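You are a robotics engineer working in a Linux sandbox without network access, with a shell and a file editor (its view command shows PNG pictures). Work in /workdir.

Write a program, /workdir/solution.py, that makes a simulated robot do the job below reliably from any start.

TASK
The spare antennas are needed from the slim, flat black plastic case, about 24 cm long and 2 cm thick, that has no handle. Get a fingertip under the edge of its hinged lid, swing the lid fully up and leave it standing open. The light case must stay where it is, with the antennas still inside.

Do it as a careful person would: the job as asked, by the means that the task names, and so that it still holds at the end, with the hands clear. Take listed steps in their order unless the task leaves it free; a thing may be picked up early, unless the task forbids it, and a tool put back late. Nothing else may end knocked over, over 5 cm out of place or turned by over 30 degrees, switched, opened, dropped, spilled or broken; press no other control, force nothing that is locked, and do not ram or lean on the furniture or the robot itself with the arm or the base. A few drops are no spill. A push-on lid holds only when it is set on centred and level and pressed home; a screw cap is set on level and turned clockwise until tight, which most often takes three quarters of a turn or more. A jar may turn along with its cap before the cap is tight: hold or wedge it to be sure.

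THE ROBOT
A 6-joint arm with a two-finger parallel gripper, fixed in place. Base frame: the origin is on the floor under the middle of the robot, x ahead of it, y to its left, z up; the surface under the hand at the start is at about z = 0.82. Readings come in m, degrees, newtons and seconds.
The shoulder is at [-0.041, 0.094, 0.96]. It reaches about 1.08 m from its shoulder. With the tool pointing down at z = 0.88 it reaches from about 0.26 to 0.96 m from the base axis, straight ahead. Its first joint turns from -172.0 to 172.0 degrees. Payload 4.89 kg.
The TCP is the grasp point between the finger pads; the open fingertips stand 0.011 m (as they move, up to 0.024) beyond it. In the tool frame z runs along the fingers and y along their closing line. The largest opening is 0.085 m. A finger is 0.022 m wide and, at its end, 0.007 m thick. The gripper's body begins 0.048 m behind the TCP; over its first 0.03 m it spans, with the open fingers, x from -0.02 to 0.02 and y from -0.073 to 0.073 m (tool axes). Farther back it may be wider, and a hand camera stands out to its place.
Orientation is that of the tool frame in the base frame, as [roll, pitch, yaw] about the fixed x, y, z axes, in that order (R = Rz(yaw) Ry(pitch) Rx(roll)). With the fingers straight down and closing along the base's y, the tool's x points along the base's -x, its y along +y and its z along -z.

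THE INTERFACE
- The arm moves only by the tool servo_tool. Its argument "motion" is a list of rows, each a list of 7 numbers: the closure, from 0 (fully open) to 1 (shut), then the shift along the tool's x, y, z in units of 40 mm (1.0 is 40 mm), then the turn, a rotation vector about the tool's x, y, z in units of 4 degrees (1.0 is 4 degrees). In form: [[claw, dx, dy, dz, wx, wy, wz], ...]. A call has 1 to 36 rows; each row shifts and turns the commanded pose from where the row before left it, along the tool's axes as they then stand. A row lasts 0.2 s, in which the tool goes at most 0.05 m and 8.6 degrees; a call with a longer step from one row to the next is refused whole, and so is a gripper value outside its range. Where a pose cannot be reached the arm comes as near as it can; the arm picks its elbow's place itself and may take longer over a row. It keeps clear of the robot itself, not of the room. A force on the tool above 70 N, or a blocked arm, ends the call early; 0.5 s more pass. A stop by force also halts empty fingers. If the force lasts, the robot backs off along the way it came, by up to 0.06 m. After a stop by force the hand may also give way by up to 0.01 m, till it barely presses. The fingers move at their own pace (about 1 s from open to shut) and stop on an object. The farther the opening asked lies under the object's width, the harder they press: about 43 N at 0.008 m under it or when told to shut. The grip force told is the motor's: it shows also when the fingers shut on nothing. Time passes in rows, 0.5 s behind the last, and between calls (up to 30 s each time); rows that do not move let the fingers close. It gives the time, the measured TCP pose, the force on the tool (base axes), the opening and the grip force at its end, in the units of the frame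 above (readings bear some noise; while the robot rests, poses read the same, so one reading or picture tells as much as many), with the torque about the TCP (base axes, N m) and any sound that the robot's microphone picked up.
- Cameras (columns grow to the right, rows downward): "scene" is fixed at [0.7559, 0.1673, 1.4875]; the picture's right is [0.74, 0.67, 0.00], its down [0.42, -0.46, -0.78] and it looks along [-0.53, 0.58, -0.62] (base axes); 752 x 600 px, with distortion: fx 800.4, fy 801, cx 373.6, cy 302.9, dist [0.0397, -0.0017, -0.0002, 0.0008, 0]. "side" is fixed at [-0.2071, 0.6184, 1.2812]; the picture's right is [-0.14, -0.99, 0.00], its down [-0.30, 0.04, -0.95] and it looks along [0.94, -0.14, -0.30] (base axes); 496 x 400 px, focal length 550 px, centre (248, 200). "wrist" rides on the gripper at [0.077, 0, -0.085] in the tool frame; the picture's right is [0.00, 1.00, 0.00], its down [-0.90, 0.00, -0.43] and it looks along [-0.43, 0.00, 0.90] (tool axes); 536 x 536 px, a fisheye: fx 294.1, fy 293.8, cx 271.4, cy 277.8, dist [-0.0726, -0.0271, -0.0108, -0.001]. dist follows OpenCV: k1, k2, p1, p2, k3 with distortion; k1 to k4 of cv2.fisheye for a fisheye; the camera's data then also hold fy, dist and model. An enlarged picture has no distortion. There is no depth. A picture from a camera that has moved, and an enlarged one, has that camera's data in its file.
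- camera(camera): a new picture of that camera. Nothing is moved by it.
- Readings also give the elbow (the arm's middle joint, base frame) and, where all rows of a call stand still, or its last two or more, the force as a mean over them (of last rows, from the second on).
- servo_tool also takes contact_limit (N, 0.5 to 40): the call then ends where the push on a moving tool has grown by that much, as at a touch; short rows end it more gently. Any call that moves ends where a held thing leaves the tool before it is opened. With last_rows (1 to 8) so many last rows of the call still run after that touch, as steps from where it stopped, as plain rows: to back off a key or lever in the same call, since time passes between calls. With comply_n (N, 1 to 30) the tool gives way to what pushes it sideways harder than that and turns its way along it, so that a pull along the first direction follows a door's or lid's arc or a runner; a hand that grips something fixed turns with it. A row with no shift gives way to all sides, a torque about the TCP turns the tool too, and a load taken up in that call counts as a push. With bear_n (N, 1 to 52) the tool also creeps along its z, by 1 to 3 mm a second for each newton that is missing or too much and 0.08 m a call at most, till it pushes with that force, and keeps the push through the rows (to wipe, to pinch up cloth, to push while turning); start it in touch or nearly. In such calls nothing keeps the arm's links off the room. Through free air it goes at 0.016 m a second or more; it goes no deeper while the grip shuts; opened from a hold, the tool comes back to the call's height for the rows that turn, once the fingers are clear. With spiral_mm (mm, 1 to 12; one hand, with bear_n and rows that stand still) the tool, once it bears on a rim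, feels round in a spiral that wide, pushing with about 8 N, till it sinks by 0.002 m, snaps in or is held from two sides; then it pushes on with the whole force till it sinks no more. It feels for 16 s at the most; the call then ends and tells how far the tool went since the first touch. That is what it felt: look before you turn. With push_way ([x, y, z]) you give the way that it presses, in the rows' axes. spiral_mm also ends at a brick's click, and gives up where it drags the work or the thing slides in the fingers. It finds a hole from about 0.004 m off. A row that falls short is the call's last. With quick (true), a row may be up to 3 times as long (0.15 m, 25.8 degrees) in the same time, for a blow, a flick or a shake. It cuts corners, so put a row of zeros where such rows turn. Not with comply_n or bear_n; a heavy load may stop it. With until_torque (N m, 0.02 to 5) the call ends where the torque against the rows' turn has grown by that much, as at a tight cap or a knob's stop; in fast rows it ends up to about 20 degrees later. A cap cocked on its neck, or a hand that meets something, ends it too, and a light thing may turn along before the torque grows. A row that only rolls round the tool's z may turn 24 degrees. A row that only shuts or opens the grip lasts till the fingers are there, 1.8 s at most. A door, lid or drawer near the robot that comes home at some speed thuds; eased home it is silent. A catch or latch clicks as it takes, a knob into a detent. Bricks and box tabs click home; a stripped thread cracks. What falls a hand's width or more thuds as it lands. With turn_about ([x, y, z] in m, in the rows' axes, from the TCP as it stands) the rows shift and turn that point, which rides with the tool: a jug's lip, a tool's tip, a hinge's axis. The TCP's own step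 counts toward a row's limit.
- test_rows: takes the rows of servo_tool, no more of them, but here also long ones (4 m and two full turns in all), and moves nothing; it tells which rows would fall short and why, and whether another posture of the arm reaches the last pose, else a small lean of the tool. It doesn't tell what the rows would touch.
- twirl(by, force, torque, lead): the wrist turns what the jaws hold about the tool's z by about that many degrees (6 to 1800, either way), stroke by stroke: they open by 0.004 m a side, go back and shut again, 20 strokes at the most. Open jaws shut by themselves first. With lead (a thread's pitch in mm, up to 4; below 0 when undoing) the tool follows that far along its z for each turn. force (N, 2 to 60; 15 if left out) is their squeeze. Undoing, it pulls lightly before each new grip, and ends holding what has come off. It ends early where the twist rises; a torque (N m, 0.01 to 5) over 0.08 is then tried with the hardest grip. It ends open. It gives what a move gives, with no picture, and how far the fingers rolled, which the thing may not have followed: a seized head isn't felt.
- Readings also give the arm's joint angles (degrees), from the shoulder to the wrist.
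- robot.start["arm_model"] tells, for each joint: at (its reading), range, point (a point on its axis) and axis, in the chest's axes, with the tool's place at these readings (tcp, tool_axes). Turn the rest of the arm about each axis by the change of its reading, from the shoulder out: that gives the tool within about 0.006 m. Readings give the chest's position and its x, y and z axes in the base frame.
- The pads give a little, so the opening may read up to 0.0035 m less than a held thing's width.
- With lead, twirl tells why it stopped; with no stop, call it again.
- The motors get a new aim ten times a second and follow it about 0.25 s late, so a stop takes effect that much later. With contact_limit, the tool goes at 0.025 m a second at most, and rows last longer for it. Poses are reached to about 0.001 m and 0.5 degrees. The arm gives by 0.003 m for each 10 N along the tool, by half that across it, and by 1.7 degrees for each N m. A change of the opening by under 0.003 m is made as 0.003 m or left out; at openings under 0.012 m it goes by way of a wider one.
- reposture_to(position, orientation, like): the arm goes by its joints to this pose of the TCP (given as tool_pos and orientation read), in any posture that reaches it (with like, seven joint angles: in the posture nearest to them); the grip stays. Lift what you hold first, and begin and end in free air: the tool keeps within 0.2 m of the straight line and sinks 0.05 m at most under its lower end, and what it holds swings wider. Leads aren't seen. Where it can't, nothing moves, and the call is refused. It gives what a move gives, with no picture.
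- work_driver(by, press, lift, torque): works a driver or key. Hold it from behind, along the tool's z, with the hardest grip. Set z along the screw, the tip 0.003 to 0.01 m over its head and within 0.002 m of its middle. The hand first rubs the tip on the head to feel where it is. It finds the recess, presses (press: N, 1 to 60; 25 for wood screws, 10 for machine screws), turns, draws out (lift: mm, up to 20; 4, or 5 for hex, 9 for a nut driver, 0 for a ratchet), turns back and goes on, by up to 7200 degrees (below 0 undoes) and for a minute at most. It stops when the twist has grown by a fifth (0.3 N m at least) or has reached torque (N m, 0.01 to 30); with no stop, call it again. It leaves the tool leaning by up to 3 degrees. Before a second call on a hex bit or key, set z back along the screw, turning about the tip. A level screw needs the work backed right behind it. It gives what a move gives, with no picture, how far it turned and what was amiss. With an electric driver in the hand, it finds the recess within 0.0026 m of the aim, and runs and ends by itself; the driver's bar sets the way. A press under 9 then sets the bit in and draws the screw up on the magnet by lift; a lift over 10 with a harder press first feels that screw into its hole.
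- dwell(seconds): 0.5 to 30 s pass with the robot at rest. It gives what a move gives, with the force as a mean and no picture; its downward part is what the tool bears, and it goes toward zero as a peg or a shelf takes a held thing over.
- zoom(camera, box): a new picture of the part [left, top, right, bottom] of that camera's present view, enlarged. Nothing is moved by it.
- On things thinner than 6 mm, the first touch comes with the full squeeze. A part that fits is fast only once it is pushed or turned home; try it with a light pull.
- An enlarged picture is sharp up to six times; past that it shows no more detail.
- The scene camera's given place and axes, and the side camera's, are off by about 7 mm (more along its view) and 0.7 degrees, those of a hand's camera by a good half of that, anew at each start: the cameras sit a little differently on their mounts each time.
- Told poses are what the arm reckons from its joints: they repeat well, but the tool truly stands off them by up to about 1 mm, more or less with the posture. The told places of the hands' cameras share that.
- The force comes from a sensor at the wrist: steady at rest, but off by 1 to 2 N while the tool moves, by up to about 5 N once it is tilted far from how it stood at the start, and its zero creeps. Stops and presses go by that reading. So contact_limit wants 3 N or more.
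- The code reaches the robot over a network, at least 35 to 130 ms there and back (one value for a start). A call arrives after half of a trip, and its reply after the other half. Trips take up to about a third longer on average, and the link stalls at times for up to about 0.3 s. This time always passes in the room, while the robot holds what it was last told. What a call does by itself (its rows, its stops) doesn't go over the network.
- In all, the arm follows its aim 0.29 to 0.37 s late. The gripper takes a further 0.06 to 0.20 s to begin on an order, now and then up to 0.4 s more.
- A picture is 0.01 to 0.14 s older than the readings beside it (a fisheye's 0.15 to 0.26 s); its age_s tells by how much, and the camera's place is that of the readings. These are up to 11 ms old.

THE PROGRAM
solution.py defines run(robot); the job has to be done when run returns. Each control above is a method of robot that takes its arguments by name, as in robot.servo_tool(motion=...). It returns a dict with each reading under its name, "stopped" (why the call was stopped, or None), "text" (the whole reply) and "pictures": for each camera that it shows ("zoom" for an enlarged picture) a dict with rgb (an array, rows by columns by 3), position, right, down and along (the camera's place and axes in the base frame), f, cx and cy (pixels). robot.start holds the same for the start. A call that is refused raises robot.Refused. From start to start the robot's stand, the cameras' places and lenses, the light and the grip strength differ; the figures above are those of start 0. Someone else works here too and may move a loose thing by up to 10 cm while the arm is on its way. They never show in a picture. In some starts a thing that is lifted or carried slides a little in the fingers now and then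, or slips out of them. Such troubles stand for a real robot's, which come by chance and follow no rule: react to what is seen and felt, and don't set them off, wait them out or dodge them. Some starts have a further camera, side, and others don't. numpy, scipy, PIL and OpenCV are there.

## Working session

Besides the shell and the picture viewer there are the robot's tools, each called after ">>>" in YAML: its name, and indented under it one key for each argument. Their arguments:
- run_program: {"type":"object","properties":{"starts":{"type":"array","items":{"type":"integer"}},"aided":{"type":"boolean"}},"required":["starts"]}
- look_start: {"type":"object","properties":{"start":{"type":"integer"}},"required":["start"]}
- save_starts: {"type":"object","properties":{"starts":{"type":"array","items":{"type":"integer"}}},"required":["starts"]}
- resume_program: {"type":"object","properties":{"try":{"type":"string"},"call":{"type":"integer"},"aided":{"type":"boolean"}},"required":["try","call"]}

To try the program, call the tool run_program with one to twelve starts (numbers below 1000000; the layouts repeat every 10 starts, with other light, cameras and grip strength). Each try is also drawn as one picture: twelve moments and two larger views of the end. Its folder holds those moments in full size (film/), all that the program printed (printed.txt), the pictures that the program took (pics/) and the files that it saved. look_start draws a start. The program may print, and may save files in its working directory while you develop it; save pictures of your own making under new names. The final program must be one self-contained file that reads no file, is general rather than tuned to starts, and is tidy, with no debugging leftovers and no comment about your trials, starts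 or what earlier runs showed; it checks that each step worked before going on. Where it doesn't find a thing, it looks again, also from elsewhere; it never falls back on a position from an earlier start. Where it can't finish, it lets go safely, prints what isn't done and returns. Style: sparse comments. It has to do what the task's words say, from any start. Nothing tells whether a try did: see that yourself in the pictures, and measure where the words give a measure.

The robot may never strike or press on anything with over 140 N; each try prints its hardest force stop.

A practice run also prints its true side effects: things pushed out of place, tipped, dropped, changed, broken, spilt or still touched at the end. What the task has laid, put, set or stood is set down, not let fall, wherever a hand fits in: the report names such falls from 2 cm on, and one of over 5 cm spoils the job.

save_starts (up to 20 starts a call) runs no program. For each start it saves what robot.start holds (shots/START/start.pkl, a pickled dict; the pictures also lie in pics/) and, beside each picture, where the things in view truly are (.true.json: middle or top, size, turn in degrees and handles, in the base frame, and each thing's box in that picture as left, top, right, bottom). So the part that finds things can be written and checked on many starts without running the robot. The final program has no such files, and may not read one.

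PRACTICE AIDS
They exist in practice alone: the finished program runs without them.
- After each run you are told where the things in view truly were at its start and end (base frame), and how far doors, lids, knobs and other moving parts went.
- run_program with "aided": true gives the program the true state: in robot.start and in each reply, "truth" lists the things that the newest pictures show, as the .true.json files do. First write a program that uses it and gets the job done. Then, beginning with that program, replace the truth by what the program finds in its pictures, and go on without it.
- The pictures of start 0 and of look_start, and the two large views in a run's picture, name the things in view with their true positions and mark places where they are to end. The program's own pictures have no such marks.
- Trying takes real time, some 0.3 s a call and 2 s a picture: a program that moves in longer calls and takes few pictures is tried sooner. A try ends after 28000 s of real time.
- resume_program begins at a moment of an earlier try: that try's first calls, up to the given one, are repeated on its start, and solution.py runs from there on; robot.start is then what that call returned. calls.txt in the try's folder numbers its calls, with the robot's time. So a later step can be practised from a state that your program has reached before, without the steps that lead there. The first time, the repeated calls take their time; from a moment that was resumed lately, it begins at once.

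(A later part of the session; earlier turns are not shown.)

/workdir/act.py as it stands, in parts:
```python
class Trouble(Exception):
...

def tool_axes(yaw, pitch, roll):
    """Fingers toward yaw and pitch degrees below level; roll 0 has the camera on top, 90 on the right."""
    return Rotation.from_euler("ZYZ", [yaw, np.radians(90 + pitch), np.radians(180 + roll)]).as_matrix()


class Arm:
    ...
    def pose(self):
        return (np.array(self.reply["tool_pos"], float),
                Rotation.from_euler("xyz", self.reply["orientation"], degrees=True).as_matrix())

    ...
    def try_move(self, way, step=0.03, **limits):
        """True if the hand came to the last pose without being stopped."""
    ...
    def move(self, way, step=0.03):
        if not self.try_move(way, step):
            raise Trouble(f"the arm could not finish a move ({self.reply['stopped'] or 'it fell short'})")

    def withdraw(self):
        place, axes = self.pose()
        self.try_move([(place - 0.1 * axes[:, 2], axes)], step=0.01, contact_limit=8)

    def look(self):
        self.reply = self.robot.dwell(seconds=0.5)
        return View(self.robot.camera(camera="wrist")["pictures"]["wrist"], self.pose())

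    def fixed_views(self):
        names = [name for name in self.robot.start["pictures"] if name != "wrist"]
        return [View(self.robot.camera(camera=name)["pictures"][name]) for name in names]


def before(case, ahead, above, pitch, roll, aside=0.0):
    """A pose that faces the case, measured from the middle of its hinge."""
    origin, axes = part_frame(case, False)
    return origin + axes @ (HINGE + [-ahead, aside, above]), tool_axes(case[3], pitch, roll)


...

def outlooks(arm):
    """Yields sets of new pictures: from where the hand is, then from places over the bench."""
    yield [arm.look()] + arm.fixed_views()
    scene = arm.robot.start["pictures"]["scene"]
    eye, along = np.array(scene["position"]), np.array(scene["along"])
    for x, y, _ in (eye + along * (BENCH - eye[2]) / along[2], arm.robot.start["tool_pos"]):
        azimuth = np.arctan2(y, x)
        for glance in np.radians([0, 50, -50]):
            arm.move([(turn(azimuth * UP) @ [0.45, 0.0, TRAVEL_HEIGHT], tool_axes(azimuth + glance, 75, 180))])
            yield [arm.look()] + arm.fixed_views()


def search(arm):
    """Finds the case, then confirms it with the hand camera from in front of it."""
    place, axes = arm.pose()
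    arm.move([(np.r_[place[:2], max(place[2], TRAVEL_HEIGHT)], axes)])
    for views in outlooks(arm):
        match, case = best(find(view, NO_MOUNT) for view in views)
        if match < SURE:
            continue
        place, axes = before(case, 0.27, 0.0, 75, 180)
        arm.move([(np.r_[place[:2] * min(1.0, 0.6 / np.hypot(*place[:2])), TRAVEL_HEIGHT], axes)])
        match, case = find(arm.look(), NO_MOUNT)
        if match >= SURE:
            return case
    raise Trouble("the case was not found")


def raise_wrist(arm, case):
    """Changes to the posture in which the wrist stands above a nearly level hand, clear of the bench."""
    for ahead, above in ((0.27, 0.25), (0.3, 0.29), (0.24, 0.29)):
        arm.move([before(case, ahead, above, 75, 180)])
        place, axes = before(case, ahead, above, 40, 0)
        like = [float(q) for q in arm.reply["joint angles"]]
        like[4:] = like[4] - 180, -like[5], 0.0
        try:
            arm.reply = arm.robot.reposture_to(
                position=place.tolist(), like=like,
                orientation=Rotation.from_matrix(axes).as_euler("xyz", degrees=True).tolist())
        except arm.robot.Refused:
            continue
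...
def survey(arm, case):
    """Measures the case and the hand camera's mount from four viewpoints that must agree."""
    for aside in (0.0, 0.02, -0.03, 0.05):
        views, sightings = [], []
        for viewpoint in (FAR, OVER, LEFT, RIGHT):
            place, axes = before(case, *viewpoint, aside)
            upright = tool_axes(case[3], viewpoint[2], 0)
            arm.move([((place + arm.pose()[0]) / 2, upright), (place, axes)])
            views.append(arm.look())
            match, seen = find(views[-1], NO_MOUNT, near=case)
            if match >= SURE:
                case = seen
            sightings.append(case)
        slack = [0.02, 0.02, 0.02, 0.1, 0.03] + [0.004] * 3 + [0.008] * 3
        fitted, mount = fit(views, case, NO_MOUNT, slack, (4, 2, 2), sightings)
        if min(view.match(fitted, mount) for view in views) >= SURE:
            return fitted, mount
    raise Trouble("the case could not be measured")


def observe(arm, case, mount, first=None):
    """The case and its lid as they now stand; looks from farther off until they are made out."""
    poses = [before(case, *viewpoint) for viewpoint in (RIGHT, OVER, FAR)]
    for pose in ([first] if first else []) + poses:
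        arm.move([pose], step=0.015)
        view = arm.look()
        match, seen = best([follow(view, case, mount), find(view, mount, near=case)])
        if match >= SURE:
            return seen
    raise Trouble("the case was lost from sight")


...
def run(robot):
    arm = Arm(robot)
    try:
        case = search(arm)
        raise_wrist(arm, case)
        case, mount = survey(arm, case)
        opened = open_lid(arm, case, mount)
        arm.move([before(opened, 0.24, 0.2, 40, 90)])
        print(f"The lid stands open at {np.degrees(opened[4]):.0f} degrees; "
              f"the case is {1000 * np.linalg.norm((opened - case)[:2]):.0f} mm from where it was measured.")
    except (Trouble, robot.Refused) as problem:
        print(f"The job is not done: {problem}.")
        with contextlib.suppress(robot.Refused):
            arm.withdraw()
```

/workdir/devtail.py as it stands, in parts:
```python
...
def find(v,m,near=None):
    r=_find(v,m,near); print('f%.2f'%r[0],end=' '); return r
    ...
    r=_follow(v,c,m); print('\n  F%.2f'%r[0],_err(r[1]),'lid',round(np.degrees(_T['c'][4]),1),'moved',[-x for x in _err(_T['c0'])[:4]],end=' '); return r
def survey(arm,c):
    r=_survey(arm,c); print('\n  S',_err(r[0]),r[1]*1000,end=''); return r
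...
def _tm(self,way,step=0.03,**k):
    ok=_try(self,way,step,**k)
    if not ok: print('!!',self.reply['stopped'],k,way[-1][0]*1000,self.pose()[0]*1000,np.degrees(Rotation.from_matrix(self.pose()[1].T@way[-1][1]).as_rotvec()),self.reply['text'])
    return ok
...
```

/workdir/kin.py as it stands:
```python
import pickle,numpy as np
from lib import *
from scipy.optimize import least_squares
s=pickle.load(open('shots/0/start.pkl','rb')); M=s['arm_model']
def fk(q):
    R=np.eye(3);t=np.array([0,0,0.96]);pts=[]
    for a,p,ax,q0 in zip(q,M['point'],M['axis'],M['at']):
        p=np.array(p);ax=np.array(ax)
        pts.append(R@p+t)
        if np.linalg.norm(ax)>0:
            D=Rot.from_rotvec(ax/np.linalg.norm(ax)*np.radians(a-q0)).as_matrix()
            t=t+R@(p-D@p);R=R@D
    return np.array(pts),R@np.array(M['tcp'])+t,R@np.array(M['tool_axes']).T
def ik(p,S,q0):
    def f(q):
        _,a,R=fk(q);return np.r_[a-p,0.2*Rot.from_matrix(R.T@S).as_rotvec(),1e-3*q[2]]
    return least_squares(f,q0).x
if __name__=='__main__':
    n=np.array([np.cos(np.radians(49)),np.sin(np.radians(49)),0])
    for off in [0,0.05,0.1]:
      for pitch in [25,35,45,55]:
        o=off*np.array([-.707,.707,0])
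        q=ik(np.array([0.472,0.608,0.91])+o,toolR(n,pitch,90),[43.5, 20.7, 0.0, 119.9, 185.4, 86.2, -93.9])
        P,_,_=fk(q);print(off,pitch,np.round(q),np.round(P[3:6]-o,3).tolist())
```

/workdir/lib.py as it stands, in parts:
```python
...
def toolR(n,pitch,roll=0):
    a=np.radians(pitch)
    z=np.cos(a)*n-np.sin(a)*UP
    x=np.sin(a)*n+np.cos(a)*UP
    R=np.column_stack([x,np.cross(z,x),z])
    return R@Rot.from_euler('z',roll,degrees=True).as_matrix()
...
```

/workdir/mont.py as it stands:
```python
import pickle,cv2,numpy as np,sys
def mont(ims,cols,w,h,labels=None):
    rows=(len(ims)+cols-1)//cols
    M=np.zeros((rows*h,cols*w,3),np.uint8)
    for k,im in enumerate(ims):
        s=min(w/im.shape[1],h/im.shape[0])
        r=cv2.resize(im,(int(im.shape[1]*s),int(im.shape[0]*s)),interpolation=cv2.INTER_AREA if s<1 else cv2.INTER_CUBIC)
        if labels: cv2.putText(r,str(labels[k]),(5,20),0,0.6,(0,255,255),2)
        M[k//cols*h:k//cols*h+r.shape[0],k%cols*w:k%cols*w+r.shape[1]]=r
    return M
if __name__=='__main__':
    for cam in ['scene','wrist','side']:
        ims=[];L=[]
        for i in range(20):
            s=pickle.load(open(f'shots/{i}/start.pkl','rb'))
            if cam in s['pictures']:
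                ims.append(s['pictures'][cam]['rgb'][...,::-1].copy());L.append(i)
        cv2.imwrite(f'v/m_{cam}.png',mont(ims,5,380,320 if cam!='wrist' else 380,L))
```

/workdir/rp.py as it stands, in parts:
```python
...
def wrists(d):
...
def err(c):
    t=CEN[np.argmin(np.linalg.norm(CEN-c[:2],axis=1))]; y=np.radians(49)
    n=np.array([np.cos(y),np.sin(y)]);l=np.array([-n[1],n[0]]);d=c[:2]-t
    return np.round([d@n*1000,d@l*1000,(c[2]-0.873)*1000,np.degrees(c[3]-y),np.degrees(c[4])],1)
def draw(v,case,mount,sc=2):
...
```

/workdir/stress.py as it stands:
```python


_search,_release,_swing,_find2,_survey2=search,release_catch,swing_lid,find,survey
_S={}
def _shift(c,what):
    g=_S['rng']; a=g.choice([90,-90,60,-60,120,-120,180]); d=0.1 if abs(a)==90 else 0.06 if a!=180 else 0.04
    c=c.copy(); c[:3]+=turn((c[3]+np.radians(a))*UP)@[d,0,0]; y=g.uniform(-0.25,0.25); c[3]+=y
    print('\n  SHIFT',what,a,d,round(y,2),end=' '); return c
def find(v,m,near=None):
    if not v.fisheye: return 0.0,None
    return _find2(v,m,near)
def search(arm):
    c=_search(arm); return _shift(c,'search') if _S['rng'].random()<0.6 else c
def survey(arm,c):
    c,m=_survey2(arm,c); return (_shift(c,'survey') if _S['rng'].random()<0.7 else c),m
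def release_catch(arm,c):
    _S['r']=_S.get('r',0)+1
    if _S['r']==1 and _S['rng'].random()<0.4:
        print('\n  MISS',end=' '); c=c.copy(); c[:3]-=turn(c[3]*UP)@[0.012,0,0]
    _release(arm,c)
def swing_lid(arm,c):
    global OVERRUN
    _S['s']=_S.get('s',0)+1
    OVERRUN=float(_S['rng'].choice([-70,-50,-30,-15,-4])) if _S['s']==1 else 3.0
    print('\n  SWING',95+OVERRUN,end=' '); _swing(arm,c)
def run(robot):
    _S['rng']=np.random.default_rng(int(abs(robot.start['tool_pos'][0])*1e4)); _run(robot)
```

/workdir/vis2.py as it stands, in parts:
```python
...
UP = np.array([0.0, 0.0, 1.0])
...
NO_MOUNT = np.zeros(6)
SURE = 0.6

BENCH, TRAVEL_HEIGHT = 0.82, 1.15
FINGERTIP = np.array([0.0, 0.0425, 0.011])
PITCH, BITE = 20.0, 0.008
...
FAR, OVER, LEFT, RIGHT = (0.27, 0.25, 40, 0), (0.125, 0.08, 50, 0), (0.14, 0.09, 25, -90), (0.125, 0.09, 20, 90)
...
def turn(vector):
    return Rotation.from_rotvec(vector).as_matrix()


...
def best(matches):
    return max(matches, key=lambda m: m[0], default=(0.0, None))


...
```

>>> run_program:
  starts: [0]
  aided: true

```text
start 0: the program ran to its end; ended at 8 s after 33 calls; force stops 0; side effects: none; picture: runs/015_start0/film.png
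truly, at the start (base frame, m): antenna case lid middle [0.506, 0.647, 0.895], turned to -0.0 degrees (shut 0.0, open 95.0); inverter test button middle [-0.021, 0.403, 0.995], slid to -0.0 (shut 0.0, open 0.004); inverter middle [-0.035, 0.488, 0.905], turned 45.0 degrees; antenna case middle [0.506, 0.648, 0.883], turned 49.0 degrees; dust blower power switch middle [0.437, 0.088, 0.958], turned to -0.0 degrees (shut 0.0, open 50.0); dust blower middle [0.426, 0.181, 0.924], turned -143.0 degrees
truly, at the end (base frame, m): antenna case lid middle [0.506, 0.647, 0.895], turned to -0.0 degrees (shut 0.0, open 95.0); antenna case middle [0.506, 0.648, 0.883], turned 49.0 degrees; inverter test button middle [-0.021, 0.403, 0.995], slid to -0.0 (shut 0.0, open 0.004); dust blower middle [0.426, 0.181, 0.924], turned -143.0 degrees
truly, parts that move: antenna case lid turns from 0 (shut) to 95 (open) degrees: -0 at the start, -0 to -0 on the way, -0 at the end; inverter test button slides from 0 (shut) to 4 (open) mm: -0 at the start, -0 to -0 on the way, -0 at the end; dust blower power switch turns from 0 (shut) to 50 (open) degrees: -0 at the start, -0 to -0 on the way, -0 at the end
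rm
1.15 75 90 9 21 would fall short: row 15, 16, 17, 18, 19, 20, 21 (row 15: the arm would meet the robot's body; short by 0.017 m and 0.0 degrees; another posture of th
1.15 75 100 9 21 would fall short: row 14, 15, 16, 17, 18, 19, 20, 21 (row 14: the arm would meet the robot's body; short by 0.009 m and 0.0 degrees; another posture o
1.25 90 10 11 23 every row is in reach
1.25 90 30 7 19 every row is in reach
1.25 90 50 7 19 would fall short: row 18, 19 (row 18: the arm would meet the robot's body; short by 0.009 m and 0.0 degrees; no clear posture reaches the last pose fr
1.25 90 60 7 19 would fall short: row 17, 18, 19 (row 17: the arm would meet the robot's body; short by 0.02 m and 0.0 degrees; no clear posture reaches the last pose
1.25 90 70 7 19 would fall short: row 17, 18, 19 (row 17: the arm would meet the robot's body; short by 0.019 m and 0.0 degrees; no clear posture reaches the last pos
1.25 90 80 11 23 would fall short: row 21, 22, 23 (row 21: the arm would meet the robot's body; short by 0.004 m and 0.0 degrees; no clear posture reaches the last pos
1.25 90 90 11 23 would fall short: row 21, 22, 23 (row 21: the arm would meet the robot's body; short by 0.02 m and 0.0 degrees; another posture of the arm reaches the
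1.25 90 100 11 23 would fall short: row 20, 21, 22, 23 (row 20: the arm would meet the robot's body; short by 0.013 m and 0.0 degrees; another posture of the arm reache
1.25 75 10 9 21 every row is in reach
1.25 75 30 5 17 every row is in reach
1.25 75 50 5 17 would fall short: row 13, 14, 15, 16, 17 (row 13: the arm would meet the robot's body; short by 0.023 m and 0.0 degrees; another posture of the arm re
1.25 75 60 5 17 would fall short: row 11, 12, 13, 14, 15, 16, 17 (row 11: the arm would meet the robot's body; short by 0.01 m and 0.0 degrees; no clear posture reach
1.25 75 70 5 17 would fall short: row 11, 12, 13, 14, 15, 16, 17 (row 11: the arm would meet the robot's body; short by 0.007 m and 0.0 degrees; another posture of th
1.25 75 80 9 21 would fall short: row 16, 17, 18, 19, 20, 21 (row 16: the arm would meet the robot's body; short by 0.013 m and 0.0 degrees; another posture of the ar
1.25 75 90 9 21 would fall short: row 15, 16, 17, 18, 19, 20, 21 (row 15: the arm would meet the robot's body; short by 0.009 m and 0.0 degrees; another posture of th
1.25 75 100 9 21 would fall short: row 15, 16, 17, 18, 19, 20, 21 (row 15: the arm would meet the robot's body; short by 0.021 m and 0.0 degrees; another posture of th
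```

```bash
cd /workdir && python3 - <<'EOF'
import re,numpy as np
from kin import *
for l in open('runs/015_start0/printed.txt'):
    w=l.split()
    try: z,p,az,n0,n=float(w[0]),int(w[1]),int(w[2]),int(w[3]),int(w[4])
    except: continue
    m=re.search(r'short: row (\d+)',l)
    if m:
        r=0.58-0.02*(int(m.group(1))-n0); a=np.radians(az); d=np.array([np.cos(a),np.sin(a),0])
        q=ik(d*r+z*UP,toolR(d,p,180),[az-12,0,0,95,90,90,0]); print(z,p,az,'first bad r',round(r,2),np.round(q),np.round(fk(q)[0][3],3))
    else: print(z,p,az,'ok')
EOF
```

```text
1.15 90 10 ok
1.15 90 30 ok
1.15 90 50 first bad r 0.38 [ 35. -24.   0. 108.  84.  90. -15.] [-0.085 -0.093  1.349]
1.15 90 60 first bad r 0.4 [ 47. -20.  -0. 105.  85.  90. -13.] [-0.042 -0.099  1.361]
1.15 90 70 first bad r 0.4 [ 58. -18.   0. 104.  86.  90. -12.] [-0.016 -0.108  1.364]
1.15 90 80 first bad r 0.38 [ 68. -19.   0. 105.  85.  90. -12.] [ 1.000e-03 -1.290e-01  1.361e+00]
1.15 90 90 first bad r 0.4 [ 79. -15.  -0. 102.  87.  90. -11.] [ 0.033 -0.107  1.371]
1.15 90 100 first bad r 0.42 [ 90. -11.   0.  99.  88.  90. -10.] [ 0.053 -0.078  1.378]
1.15 75 10 ok
1.15 75 30 ok
1.15 75 50 first bad r 0.44 [ 35. -24.  -0. 113. 103.  86. -15.] [-0.087 -0.093  1.348]
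1.15 75 60 first bad r 0.46 [ 47. -20.  -0. 110. 105.  87. -13.] [-0.043 -0.099  1.36 ]
1.15 75 70 first bad r 0.46 [ 58. -18.   0. 109. 105.  87. -12.] [-0.016 -0.108  1.364]
1.15 75 80 first bad r 0.44 [ 68. -20.  -0. 110. 105.  87. -12.] [ 0.    -0.129  1.361]
1.15 75 90 first bad r 0.46 [ 79. -15.   0. 107. 107.  87. -11.] [ 0.032 -0.106  1.371]
1.15 75 100 first bad r 0.48 [ 90. -11.  -0. 103. 108.  87. -10.] [ 0.053 -0.078  1.378]
1.25 90 10 ok
1.25 90 30 ok
1.25 90 50 first bad r 0.36 [ 34. -24.  -0.  92.  69.  90. -16.] [-0.085 -0.088  1.35 ]
1.25 90 60 first bad r 0.38 [ 46. -20.  -0.  90.  70.  90. -14.] [-0.043 -0.098  1.361]
1.25 90 70 first bad r 0.38 [ 57. -18.  -0.  89.  71.  90. -13.] [-0.017 -0.107  1.364]
1.25 90 80 first bad r 0.38 [ 68. -17.  -0.  88.  71.  90. -12.] [ 0.008 -0.111  1.367]
1.25 90 90 first bad r 0.38 [ 79. -15.  -0.  87.  72.  90. -11.] [ 0.031 -0.108  1.37 ]
1.25 90 100 first bad r 0.4 [ 89. -11.   0.  84.  73.  90. -11.] [ 0.052 -0.082  1.377]
1.25 75 10 ok
1.25 75 30 ok
1.25 75 50 first bad r 0.42 [ 34. -25.  -0.  98.  88.  86. -16.] [-0.093 -0.093  1.345]
1.25 75 60 first bad r 0.46 [ 47. -18.  -0.  94.  91.  87. -13.] [-0.035 -0.091  1.364]
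1.25 75 70 first bad r 0.46 [ 58. -17.  -0.  93.  91.  87. -12.] [-0.01  -0.099  1.367]
1.25 75 80 first bad r 0.44 [ 68. -18.  -0.  94.  91.  87. -12.] [ 0.005 -0.119  1.364]
1.25 75 90 first bad r 0.46 [ 79. -14.  -0.  91.  92.  87. -11.] [ 0.034 -0.097  1.373]
1.25 75 100 first bad r 0.46 [ 89. -12.  -0.  90.  93.  87. -10.] [ 0.052 -0.09   1.375]
```

View /workdir/runs/014_start127/film.png

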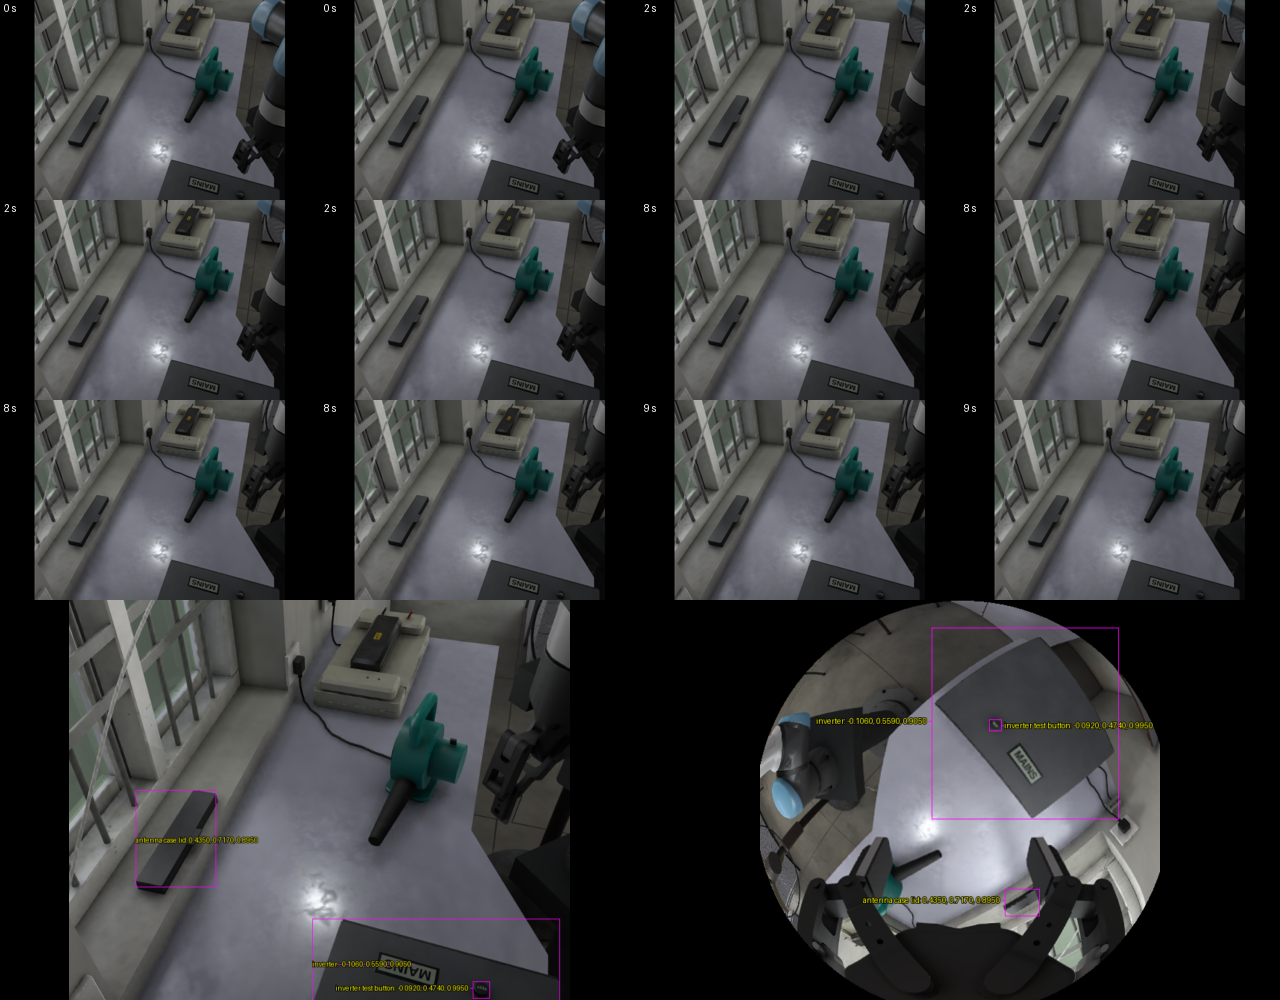

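```bash
cd /workdir && python3 - <<'EOF'
s=open('vis2.py').read()
s=s.replace('BENCH, TRAVEL_HEIGHT = 0.82, 1.15\n','BENCH = 0.82\nORBIT = np.array([0.57, 0.0, 1.15])  # above the things on the bench and clear of the robot\'s own body\n')
open('vis2.py','w').write(s)
a=open('act.py').read()
a=a.replace('''    def withdraw(self):''','''    def head_for(self, way, step=0.03):
        """Like move, but as near as the arm can come will do."""
        if not self.try_move(way, step) and self.reply["stopped"]:
            raise Trouble(f"the arm was stopped ({self.reply['stopped']})")

    def orbit(self, azimuth, yaw):
        """Goes round the base to a lookout, where the hand camera faces toward yaw."""
        place, axes = self.pose()
        start = bearing(place)
        swing = Rotation.from_matrix(axes.T @ tool_axes(yaw, 75, 180)).as_rotvec()
        self.head_for([(turn((start + s * (azimuth - start)) * UP) @ ORBIT, axes @ turn(s * swing))
                       for s in np.linspace(0, 1, 5)])

    def withdraw(self):''')
a=a.replace('''def tool_axes(''','''def bearing(point):
    return np.arctan2(point[1], point[0])


def tool_axes(''')
a=a.replace(a[a.index('def outlooks('):a.index('def survey(')],'''def outlooks(arm):
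    """Yields sets of new pictures: from where the hand is, then from lookouts over the bench."""
    yield [arm.look()] + arm.fixed_views()
    scene = arm.robot.start["pictures"]["scene"]
    eye, along = np.array(scene["position"]), np.array(scene["along"])
    aim = bearing(eye + along * (BENCH - eye[2]) / along[2])
    for azimuth in (aim, bearing(arm.robot.start["tool_pos"])):
        for glance in np.radians([0, 45, -45]):
            arm.orbit(azimuth, azimuth + glance)
            yield [arm.look()] + arm.fixed_views()


def search(arm):
    """Finds the case, then confirms it with the hand camera from in front of it."""
    for views in outlooks(arm):
        match, case = best(find(view, NO_MOUNT) for view in views)
        if match >= SURE:
            arm.orbit(bearing(before(case, *FAR)[0]), case[3])
            match, case = find(arm.look(), NO_MOUNT)
            if match >= SURE:
                return case
    raise Trouble("the case was not found")


def raise_wrist(arm, case):
    """Changes to the posture in which the wrist stands above a nearly level hand, clear of the bench."""
    for shift in np.radians([0, -8, 8]):
        arm.orbit(bearing(before(case, *FAR)[0]) + shift, case[3])
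        like = [float(q) for q in arm.reply["joint angles"]]
        like[4:] = like[4] - 180, -like[5], 0.0
        orientation = Rotation.from_matrix(tool_axes(case[3], 40, 0)).as_euler("xyz", degrees=True)
        try:
            arm.reply = arm.robot.reposture_to(position=arm.pose()[0].tolist(),
                                               orientation=orientation.tolist(), like=like)
        except arm.robot.Refused:
            continue
        if arm.reply["stopped"]:
            break
        if arm.reply["joint angles"][5] < 0:
            return
    raise Trouble("the wrist could not be turned over")


''')
a=a.replace("arm.move([((place + arm.pose()[0]) / 2, upright), (place, axes)])","arm.head_for([((place + arm.pose()[0]) / 2, upright), (place, axes)])")
a=a.replace("        arm.move([pose], step=0.015)\n","        arm.head_for([pose], step=0.015)\n")
a=a.replace("arm.move([before(opened, 0.24, 0.2, 40, 90)])","arm.head_for([before(opened, 0.22, 0.2, 40, 90)])")
open('act.py','w').write(a)
s=open('devtail.py').read()
s=s.replace(",self.reply['text'])",",[l for l in self.reply['text'].split('\\n') if 'reach' in l])")
open('devtail.py','w').write(s)
EOF
cat vis2.py act.py devtail.py stress.py > solution.py; python3 -c "import solution"
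```

```text
(no output)
```

>>> run_program:
  starts: [120,121,122,124,127,128,129,130]
  aided: true

```text
start 120: the program ran to its end; ended at 92 s after 54 calls; force stops 0; side effects: none; picture: runs/016_start120/film.png
truly, at the start (base frame, m): antenna case lid middle [0.506, 0.647, 0.895], turned to -0.0 degrees (shut 0.0, open 95.0); inverter test button middle [-0.021, 0.403, 0.995], slid to -0.0 (shut 0.0, open 0.004); inverter middle [-0.035, 0.488, 0.905], turned 45.0 degrees; inverter output lead middle [0.063, 0.758, 0.826]; inverter cord middle [0.124, 0.741, 0.839]; inverter plug middle [0.186, 0.85, 0.95], turned -45.0 degrees
truly, at the end (base frame, m): antenna case lid middle [0.526, 0.67, 0.921], turned to 95.0 degrees (shut 0.0, open 95.0); video antenna middle [0.549, 0.613, 0.883], turned 139.0 degrees; antenna case middle [0.508, 0.649, 0.883], turned 49.0 degrees; video antenna middle [0.467, 0.686, 0.883], turned 139.0 degrees; inverter plug middle [0.186, 0.85, 0.95], turned -45.0 degrees; inverter test button middle [-0.021, 0.403, 0.995], slid to -0.0 (shut 0.0, open 0.004); dust blower middle [0.426, 0.181, 0.924], turned -143.0 degrees; inverter cord middle [0.124, 0.741, 0.839]; dust blower power switch middle [0.437, 0.088, 0.958], turned to -0.0 degrees (shut 0.0, open 50.0)
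truly, parts that move: antenna case lid turns from 0 (shut) to 95 (open) degrees: -0 at the start, -0 to 95 on the way, 95 at the end; inverter test button slides from 0 (shut) to 4 (open) mm: -0 at the start, -0 to -0 on the way, -0 at the end; dust blower power switch turns from 0 (shut) to 50 (open) degrees: -0 at the start, -0 to -0 on the way, -0 at the end
f0.17 f0.91 f0.68 
  SHIFT search 120 0.06 0.03 f0.66 f0.86 f0.70 f0.87 
  S [-0.2, -0.8, -0.5, 0.0, 0.6] [-2.96  1.62  3.09 -6.03  2.16 -4.39]
  SHIFT survey -120 0.06 0.2 
  F0.06 [-28.9, -54.2, -0.7, 12.5, 31.4] lid -0.0 moved [-0.0, -0.0, -0.0, -0.0] f0.86 
  F0.88 [-0.2, -0.8, -0.5, 0.1, 0.7] lid -0.0 moved [-0.0, -0.0, -0.0, -0.0] f0.86 
  F0.81 [-0.7, -0.9, -0.1, 0.1, 0.5] lid -0.0 moved [-0.0, -0.0, -0.0, -0.0] f0.78 
  F0.89 [-0.3, -0.7, -0.5, 0.1, 0.4] lid 8.3 moved [-0.0, -0.0, -0.0, -0.0] f0.45 
  SWING 25.0 
  F0.82 [-0.1, -1.4, -0.8, -0.2, -0.1] lid 23.2 moved [0.8, 0.7, -0.0, -0.0] f0.35 
  SWING 98.0 
  F0.83 [0.6, -1.4, -1.2, 0.0, -0.6] lid 95.0 moved [2.2, 0.6, -0.0, -0.0] f0.54 The lid stands open at 94 degrees; the case is 61 mm from where it was measured.

start 121: the program ran to its end; ended at 92 s after 54 calls; force stops 0; side effects: none; picture: runs/016_start121/film.png
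truly, at the start (base frame, m): antenna case lid middle [0.435, 0.717, 0.895], turned to -0.0 degrees (shut 0.0, open 95.0); dust blower power switch middle [0.366, 0.159, 0.958], turned to -0.0 degrees (shut 0.0, open 50.0); dust blower middle [0.356, 0.252, 0.924], turned -143.0 degrees; antenna case middle [0.436, 0.718, 0.883], turned 49.0 degrees; inverter test button middle [-0.092, 0.474, 0.995], slid to -0.0 (shut 0.0, open 0.004)
truly, at the end (base frame, m): antenna case lid middle [0.457, 0.743, 0.921], turned to 95.0 degrees (shut 0.0, open 95.0); video antenna middle [0.481, 0.687, 0.883], turned 139.0 degrees; antenna case middle [0.44, 0.723, 0.883], turned 49.0 degrees; video antenna middle [0.398, 0.759, 0.883], turned 139.0 degrees; inverter plug middle [0.115, 0.921, 0.95], turned -45.0 degrees; inverter test button middle [-0.092, 0.474, 0.995], slid to -0.0 (shut 0.0, open 0.004); dust blower middle [0.356, 0.252, 0.924], turned -143.0 degrees; inverter cord middle [0.053, 0.812, 0.839]
truly, parts that move: antenna case lid turns from 0 (shut) to 95 (open) degrees: -0 at the start, -0 to 95 on the way, 95 at the end; dust blower power switch turns from 0 (shut) to 50 (open) degrees: -0 at the start, -0 to -0 on the way, -0 at the end; inverter test button slides from 0 (shut) to 4 (open) mm: -0 at the start, -0 to -0 on the way, -0 at the end
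f0.20 f0.83 f0.86 
  SHIFT search 120 0.06 -0.01 f0.78 f0.81 f0.79 f0.87 
  S [0.9, 0.2, -0.8, -0.1, 0.9] [-3.17 -0.47 -3.33  6.5   5.05 -2.77]
  SHIFT survey -120 0.06 0.1 
  F0.06 [-38.5, -49.0, -1.2, 4.9, 19.7] lid -0.0 moved [-0.0, -0.0, -0.0, -0.0] f0.84 
  F0.91 [0.9, 0.1, -0.8, 0.1, 0.8] lid -0.0 moved [-0.0, -0.0, -0.0, -0.0] f0.87 
  F0.89 [0.8, 0.2, -0.2, 0.1, 0.6] lid -0.0 moved [-0.0, -0.0, -0.0, -0.0] f0.86 
  F0.94 [0.9, 0.4, -0.5, 0.0, 0.3] lid 11.2 moved [-0.0, -0.0, -0.0, -0.0] f0.54 
  SWING 65.0 
  F0.86 [1.7, 0.8, -1.1, -0.1, -0.8] lid 62.2 moved [1.4, -0.1, -0.0, -0.0] f0.54 
  SWING 98.0 
  F0.91 [0.9, 0.1, -0.9, 0.1, -0.6] lid 95.0 moved [6.4, 0.3, -0.0, -0.0] f0.52 The lid stands open at 94 degrees; the case is 64 mm from where it was measured.

start 122: the program ran to its end; ended at 104 s after 62 calls; force stops 0; side effects: none; picture: runs/016_start122/film.png
truly, at the start (base frame, m): antenna case lid middle [0.47, 0.682, 0.895], turned to -0.0 degrees (shut 0.0, open 95.0); inverter test button middle [-0.056, 0.438, 0.995], slid to -0.0 (shut 0.0, open 0.004); inverter middle [-0.071, 0.523, 0.905], turned 45.0 degrees; inverter cord middle [0.088, 0.777, 0.839]; inverter output lead middle [0.027, 0.793, 0.826]; inverter plug middle [0.15, 0.885, 0.95], turned -45.0 degrees
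truly, at the end (base frame, m): antenna case lid middle [0.492, 0.707, 0.921], turned to 95.0 degrees (shut 0.0, open 95.0); video antenna middle [0.515, 0.65, 0.883], turned 139.0 degrees; antenna case middle [0.474, 0.686, 0.883], turned 49.0 degrees; video antenna middle [0.432, 0.722, 0.883], turned 139.0 degrees; inverter plug middle [0.15, 0.885, 0.95], turned -45.0 degrees; inverter test button middle [-0.056, 0.438, 0.995], slid to -0.0 (shut 0.0, open 0.004); dust blower middle [0.391, 0.216, 0.924], turned -143.0 degrees; inverter cord middle [0.088, 0.777, 0.839]; dust blower power switch middle [0.401, 0.124, 0.958], turned to -0.0 degrees (shut 0.0, open 50.0)
truly, parts that move: antenna case lid turns from 0 (shut) to 95 (open) degrees: -0 at the start, -0 to 95 on the way, 95 at the end; inverter test button slides from 0 (shut) to 4 (open) mm: -0 at the start, -0 to -0 on the way, -0 at the end; dust blower power switch turns from 0 (shut) to 50 (open) degrees: -0 at the start, -0 to -0 on the way, -0 at the end
f0.15 f0.82 f0.82 f0.81 f0.87 f0.76 f0.89 
  S [1.6, 0.3, 0.8, -0.0, 0.6] [-1.43  1.16  3.2  -5.72  4.42  7.88]
  F0.85 [1.2, 0.5, 1.3, 0.2, 0.3] lid -0.0 moved [-0.0, -0.0, -0.0, -0.0] f0.84 
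  MISS 
  F0.90 [1.5, 0.4, 0.8, 0.2, 0.6] lid -0.0 moved [-0.0, -0.0, -0.0, -0.0] f0.89 
  F0.84 [1.1, 0.4, 1.2, 0.2, 0.4] lid -0.0 moved [-0.0, -0.0, -0.0, -0.0] f0.82 
  F0.94 [1.6, 0.7, 1.0, 0.1, 0.2] lid 11.7 moved [-0.0, -0.0, -0.0, -0.0] f0.52 
  SWING 45.0 
  F0.56 [2.9, 2.4, -0.7, 0.5, -10.6] lid 43.1 moved [1.4, -0.1, -0.0, -0.0] f0.30 
  F0.88 [1.3, 0.8, 0.7, 0.3, -0.6] lid 43.1 moved [1.4, -0.1, -0.0, -0.0] f0.43 
  SWING 98.0 
  F0.83 [2.0, 1.0, 0.3, 0.4, -0.5] lid 95.0 moved [4.2, -0.3, -0.0, -0.0] f0.53 The lid stands open at 94 degrees; the case is 5 mm from where it was measured.

start 124: the program ran to its end; ended at 116 s after 71 calls; force stops 0; side effects: none; picture: runs/016_start124/film.png
truly, at the start (base frame, m): antenna case lid middle [0.435, 0.717, 0.895], turned to -0.0 degrees (shut 0.0, open 95.0); inverter test button middle [-0.092, 0.474, 0.995], slid to -0.0 (shut 0.0, open 0.004); inverter middle [-0.106, 0.559, 0.905], turned 45.0 degrees
truly, at the end (base frame, m): antenna case lid middle [0.456, 0.742, 0.921], turned to 95.0 degrees (shut 0.0, open 95.0); video antenna middle [0.479, 0.685, 0.883], turned 138.0 degrees; antenna case middle [0.438, 0.722, 0.883], turned 48.0 degrees; video antenna middle [0.397, 0.758, 0.883], turned 138.0 degrees; inverter plug middle [0.115, 0.921, 0.95], turned -45.0 degrees; inverter test button middle [-0.092, 0.474, 0.995], slid to -0.0 (shut 0.0, open 0.004); dust blower middle [0.356, 0.252, 0.924], turned -143.0 degrees; inverter cord middle [0.053, 0.812, 0.839]; dust blower power switch middle [0.366, 0.159, 0.958], turned to -0.0 degrees (shut 0.0, open 50.0)
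truly, parts that move: antenna case lid turns from 0 (shut) to 95 (open) degrees: -0 at the start, -0 to 95 on the way, 95 at the end; inverter test button slides from 0 (shut) to 4 (open) mm: -0 at the start, -0 to -0 on the way, -0 at the end; dust blower power switch turns from 0 (shut) to 50 (open) degrees: -0 at the start, -0 to -0 on the way, -0 at the end
f0.40 f0.61 f0.77 
  SHIFT search -60 0.06 -0.08 f0.86 f0.83 f0.70 f0.89 
  S [-0.5, -0.9, -0.5, -0.0, 0.5] [-2.55 -0.63 -5.33 -0.14  6.41  4.3 ]
  SHIFT survey -60 0.06 -0.13 
  F0.14 [25.6, -63.5, -4.8, 0.3, 16.7] lid -0.0 moved [-0.0, -0.0, -0.0, -0.0] f0.23 
  F0.06 [26.5, -53.6, -1.4, 0.3, 29.8] lid -0.0 moved [-0.0, -0.0, -0.0, -0.0] f0.53 
  F0.05 [34.5, -65.4, -0.6, -5.4, 55.1] lid -0.0 moved [-0.0, -0.0, -0.0, -0.0] f0.83 
  F0.89 [-0.3, -0.7, -0.4, 0.0, 0.5] lid -0.0 moved [-0.0, -0.0, -0.0, -0.0] f0.88 
  F0.81 [-0.8, -0.5, -0.2, 0.1, 0.4] lid -0.0 moved [-0.0, -0.0, -0.0, -0.0] f0.80 
  MISS 
  F0.89 [-0.5, -1.0, -0.3, 0.1, 0.6] lid -0.0 moved [-0.0, -0.0, -0.0, -0.0] f0.87 
  F0.83 [-0.6, -0.5, -0.3, 0.1, 0.4] lid -0.0 moved [-0.0, -0.0, -0.0, -0.0] f0.82 
  F0.92 [-0.4, -0.8, -0.5, 0.0, 0.2] lid 9.4 moved [-0.0, -0.0, -0.0, -0.0] f0.48 
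  SWING 45.0 
  F0.87 [1.5, 0.8, -2.1, -0.5, -0.3] lid 41.5 moved [1.4, -0.1, -0.0, -0.0] f0.45 
  SWING 98.0 
  F0.83 [0.1, -0.1, -1.1, -0.5, -0.3] lid 95.0 moved [4.2, -0.3, -0.0, -0.0] f0.60 The lid stands open at 95 degrees; the case is 58 mm from where it was measured.

start 127: the program ran to its end; ended at 96 s after 57 calls; force stops 0; side effects: none; picture: runs/016_start127/film.png
truly, at the start (base frame, m): antenna case lid middle [0.435, 0.717, 0.895], turned to -0.0 degrees (shut 0.0, open 95.0); inverter test button middle [-0.092, 0.474, 0.995], slid to -0.0 (shut 0.0, open 0.004); inverter middle [-0.106, 0.559, 0.905], turned 45.0 degrees
truly, at the end (base frame, m): antenna case lid middle [0.457, 0.743, 0.921], turned to 95.0 degrees (shut 0.0, open 95.0); video antenna middle [0.481, 0.686, 0.883], turned 139.0 degrees; antenna case middle [0.439, 0.722, 0.883], turned 49.0 degrees; video antenna middle [0.397, 0.758, 0.883], turned 140.0 degrees; inverter plug middle [0.115, 0.921, 0.95], turned -45.0 degrees; inverter test button middle [-0.092, 0.474, 0.995], slid to -0.0 (shut 0.0, open 0.004); dust blower middle [0.356, 0.252, 0.924], turned -143.0 degrees; inverter cord middle [0.053, 0.812, 0.839]; dust blower power switch middle [0.366, 0.159, 0.958], turned to -0.0 degrees (shut 0.0, open 50.0)
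truly, parts that move: antenna case lid turns from 0 (shut) to 95 (open) degrees: -0 at the start, -0 to 95 on the way, 95 at the end; inverter test button slides from 0 (shut) to 4 (open) mm: -0 at the start, -0 to -0 on the way, -0 at the end; dust blower power switch turns from 0 (shut) to 50 (open) degrees: -0 at the start, -0 to -0 on the way, -0 at the end
f0.21 f0.92 f0.82 f0.89 f0.87 f0.78 f0.88 
  S [0.4, 1.1, -1.0, 0.1, 0.9] [ 0.82  2.51 -9.49 -4.07  7.01 -0.12]
  SHIFT survey -90 0.1 0.0 
  F0.26 [-3.3, -94.6, 4.2, 2.8, 18.5] lid -0.0 moved [-0.0, -0.0, -0.0, -0.0] f0.33 
  F0.22 [-0.3, -98.9, -0.1, 0.4, 38.2] lid -0.0 moved [-0.0, -0.0, -0.0, -0.0] f0.85 
  F0.89 [0.5, 1.1, -1.0, 0.2, 0.8] lid -0.0 moved [-0.0, -0.0, -0.0, -0.0] f0.85 
  F0.85 [0.3, 1.3, -0.7, 0.3, 0.7] lid -0.0 moved [-0.0, -0.0, -0.0, -0.0] f0.81 
  F0.93 [0.3, 1.2, -0.8, 0.2, 0.4] lid 8.8 moved [-0.0, -0.0, -0.0, -0.0] f0.55 
  SWING 65.0 
  F0.86 [0.8, 1.0, -1.3, 0.3, -0.4] lid 62.3 moved [2.2, 0.6, -0.0, -0.0] f0.00 
  SWING 98.0 
  F0.88 [0.8, 1.3, -1.2, 0.7, -0.4] lid 95.0 moved [5.0, 0.4, -0.0, -0.0] f0.56 The lid stands open at 95 degrees; the case is 101 mm from where it was measured.

start 128: the program ran to its end; ended at 103 s after 59 calls; force stops 0; side effects: none; picture: runs/016_start128/film.png
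truly, at the start (base frame, m): antenna case lid middle [0.47, 0.682, 0.895], turned to -0.0 degrees (shut 0.0, open 95.0); inverter test button middle [-0.056, 0.438, 0.995], slid to -0.0 (shut 0.0, open 0.004); inverter middle [-0.071, 0.523, 0.905], turned 45.0 degrees; inverter cord middle [0.088, 0.777, 0.839]
truly, at the end (base frame, m): antenna case lid middle [0.491, 0.706, 0.921], turned to 95.0 degrees (shut 0.0, open 95.0); video antenna middle [0.515, 0.649, 0.883], turned 139.0 degrees; antenna case middle [0.473, 0.685, 0.883], turned 49.0 degrees; video antenna middle [0.432, 0.722, 0.883], turned 139.0 degrees; inverter plug middle [0.15, 0.885, 0.95], turned -45.0 degrees; dust blower middle [0.391, 0.216, 0.924], turned -143.0 degrees; inverter cord middle [0.088, 0.777, 0.839]; dust blower power switch middle [0.401, 0.124, 0.958], turned to -0.0 degrees (shut 0.0, open 50.0)
truly, parts that move: antenna case lid turns from 0 (shut) to 95 (open) degrees: -0 at the start, -0 to 95 on the way, 95 at the end; inverter test button slides from 0 (shut) to 4 (open) mm: -0 at the start, -0 to -0 on the way, -0 at the end; dust blower power switch turns from 0 (shut) to 50 (open) degrees: -0 at the start, -0 to -0 on the way, -0 at the end
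f0.38 f0.85 f0.78 
  SHIFT search -90 0.1 0.0 f0.86 f0.79 f0.82 f0.87 
  S [-0.4, -2.4, -0.6, -0.0, 0.9] [ 1.59  2.75 -4.78  3.56 -4.22  0.99]
  F0.88 [-0.6, -2.2, -0.3, 0.1, 0.5] lid -0.0 moved [-0.0, -0.0, -0.0, -0.0] f0.87 
  MISS 
  F0.92 [-0.4, -2.5, -0.4, 0.1, 0.7] lid -0.0 moved [-0.0, -0.0, -0.0, -0.0] f0.90 
  F0.87 [-0.7, -1.9, -0.2, 0.1, 0.5] lid -0.0 moved [-0.0, -0.0, -0.0, -0.0] f0.85 
  F0.91 [-0.5, -2.3, -0.4, 0.0, 0.3] lid 7.2 moved [-0.0, -0.0, -0.0, -0.0] f0.52 
  SWING 91.0 
  F0.88 [-0.2, -2.5, -0.9, 0.0, -0.7] lid 87.8 moved [1.4, -0.1, -0.0, -0.0] f0.57 
  SWING 98.0 
  F0.85 [-0.0, -1.5, -0.7, 0.1, -0.5] lid 95.0 moved [3.5, -1.0, -0.0, -0.0] f0.56 The lid stands open at 94 degrees; the case is 4 mm from where it was measured.

start 129: the program ran to its end; ended at 112 s after 71 calls; force stops 0; side effects: none; picture: runs/016_start129/film.png
truly, at the start (base frame, m): antenna case lid middle [0.506, 0.647, 0.895], turned to -0.0 degrees (shut 0.0, open 95.0); dust blower power switch middle [0.437, 0.088, 0.958], turned to -0.0 degrees (shut 0.0, open 50.0); dust blower middle [0.426, 0.181, 0.924], turned -143.0 degrees; dust blower cord middle [0.758, 0.183, 0.832]
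truly, at the end (base frame, m): antenna case lid middle [0.526, 0.67, 0.921], turned to 95.0 degrees (shut 0.0, open 95.0); video antenna middle [0.549, 0.614, 0.883], turned 139.0 degrees; antenna case middle [0.508, 0.65, 0.883], turned 49.0 degrees; video antenna middle [0.467, 0.686, 0.883], turned 139.0 degrees; inverter plug middle [0.186, 0.85, 0.95], turned -45.0 degrees; inverter test button middle [-0.021, 0.403, 0.995], slid to -0.0 (shut 0.0, open 0.004); dust blower middle [0.426, 0.181, 0.924], turned -143.0 degrees; inverter cord middle [0.124, 0.741, 0.839]; dust blower power switch middle [0.437, 0.088, 0.958], turned to -0.0 degrees (shut 0.0, open 50.0)
truly, parts that move: antenna case lid turns from 0 (shut) to 95 (open) degrees: -0 at the start, -0 to 95 on the way, 95 at the end; dust blower power switch turns from 0 (shut) to 50 (open) degrees: -0 at the start, -0 to -0 on the way, -0 at the end; inverter test button slides from 0 (shut) to 4 (open) mm: -0 at the start, -0 to -0 on the way, -0 at the end
f0.31 f0.91 f0.71 f0.88 f0.82 f0.74 f0.87 
  S [-1.5, -0.0, -1.7, 0.1, 0.8] [ 2.16  3.43  3.56  2.1   3.52 -6.93]
  SHIFT survey -60 0.06 -0.19 
  F0.10 [26.7, -62.6, -3.7, -7.1, 7.7] lid -0.0 moved [-0.0, -0.0, -0.0, -0.0] f0.22 
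  F0.09 [22.4, -58.6, -0.6, 0.2, 15.9] lid -0.0 moved [-0.0, -0.0, -0.0, -0.0] f0.44 
  F0.04 [29.7, -50.2, -1.6, -10.0, 37.5] lid -0.0 moved [-0.0, -0.0, -0.0, -0.0] f0.84 
  F0.89 [-1.2, -0.0, -1.8, 0.1, 0.8] lid -0.0 moved [-0.0, -0.0, -0.0, -0.0] f0.86 
  F0.79 [-1.2, 0.5, -1.3, 0.1, 0.7] lid -0.0 moved [-0.0, -0.0, -0.0, -0.0] f0.72 
  MISS 
  F0.89 [-1.3, 0.4, -1.8, -0.0, 0.8] lid -0.0 moved [-0.0, -0.0, -0.0, -0.0] f0.86 
  F0.81 [-1.5, 0.5, -1.3, 0.1, 0.7] lid -0.0 moved [-0.0, -0.0, -0.0, -0.0] f0.76 
  F0.89 [-0.8, -0.6, -1.9, -0.1, 0.4] lid 12.2 moved [-0.7, 0.8, -0.0, -0.0] f0.48 
  SWING 80.0 
  F0.84 [-0.8, -0.9, -2.2, -0.3, -0.4] lid 76.3 moved [1.5, 1.3, -0.0, -0.0] f0.60 
  SWING 98.0 
  F0.89 [-0.8, -0.8, -2.1, -0.1, -0.4] lid 95.0 moved [2.9, 1.2, -0.0, -0.0] f0.55 The lid stands open at 95 degrees; the case is 59 mm from where it was measured.

start 130: the program ran to its end; ended at 98 s after 59 calls; force stops 0; side effects: none; picture: runs/016_start130/film.png
truly, at the start (base frame, m): antenna case lid middle [0.505, 0.647, 0.895], turned to -0.0 degrees (shut 0.0, open 95.0); inverter middle [-0.035, 0.488, 0.905], turned 45.0 degrees; antenna case middle [0.506, 0.648, 0.883], turned 49.0 degrees; dust blower power switch middle [0.437, 0.089, 0.958], turned to -0.0 degrees (shut 0.0, open 50.0)
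truly, at the end (base frame, m): antenna case lid middle [0.528, 0.672, 0.921], turned to 95.0 degrees (shut 0.0, open 95.0); video antenna middle [0.551, 0.615, 0.883], turned 139.0 degrees; antenna case middle [0.51, 0.651, 0.883], turned 49.0 degrees; video antenna middle [0.468, 0.687, 0.883], turned 139.0 degrees; inverter plug middle [0.185, 0.85, 0.95], turned -45.0 degrees; dust blower middle [0.426, 0.181, 0.924], turned -143.0 degrees; inverter cord middle [0.124, 0.741, 0.839]
truly, parts that move: antenna case lid turns from 0 (shut) to 95 (open) degrees: -0 at the start, -0 to 95 on the way, 95 at the end; dust blower power switch turns from 0 (shut) to 50 (open) degrees: -0 at the start, -0 to -0 on the way, -0 at the end; inverter test button slides from 0 (shut) to 4 (open) mm: -0 at the start, -0 to -0 on the way, -0 at the end
f0.28 f0.92 f0.85 f0.89 f0.87 f0.81 f0.87 
  S [-0.8, -0.0, 0.2, 0.1, 0.7] [ 5.09 -1.46  6.97 -2.64  1.65  2.74]
  F0.80 [-1.3, -0.2, 0.6, 0.2, 0.4] lid -0.0 moved [-0.0, -0.0, -0.0, -0.0] f0.78 
  MISS 
  F0.91 [-1.2, -0.3, 0.1, 0.2, 0.8] lid -0.0 moved [-0.0, -0.0, -0.0, -0.0] f0.88 
  F0.80 [-1.2, -0.2, 0.4, 0.2, 0.5] lid -0.0 moved [-0.0, -0.0, -0.0, -0.0] f0.78 
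  F0.92 [-0.3, 0.3, 0.4, 0.2, 0.2] lid 9.7 moved [-0.8, -0.7, -0.0, -0.0] f0.52 
  SWING 45.0 
  F0.88 [0.7, 0.9, -0.9, 0.3, -0.2] lid 42.1 moved [1.4, -0.1, -0.0, -0.0] f0.37 
  SWING 98.0 
  F0.88 [-0.0, -0.2, -0.0, 0.5, -0.2] lid 95.0 moved [4.2, -0.3, -0.0, -0.0] f0.49 The lid stands open at 95 degrees; the case is 5 mm from where it was measured.
```

```bash
cd /workdir && cat vis2.py act.py > solution.py && cat > t9.py <<'EOF'
from rp import *
from mont import mont
Z=np.zeros(6); ims=[]
for d,k in (('runs/016_start120',3),('runs/016_start129',3),('runs/013_start125',2),('runs/016_start124',2)):
    v=wrists(d)[k]; m,c=S.find(v,Z); print(m,err(c)); ims.append(draw(v,c,Z,2)[200:900,150:950])
cv2.imwrite('v/m.png',mont(ims,2,800,700))
EOF
python3 t9.py
```

```text
0.6763356278171146 [-3.4  1.3 -0.8 -0.5  0. ]
0.7128318323799812 [-5.6 -4.7 -0.9 -0.4  0. ]
0.6843281563480625 [-3.3 -0.7  2.7  0.6  0. ]
0.6069904711957395 [12.7 -1.1 -6.3  0.3  0. ]
```

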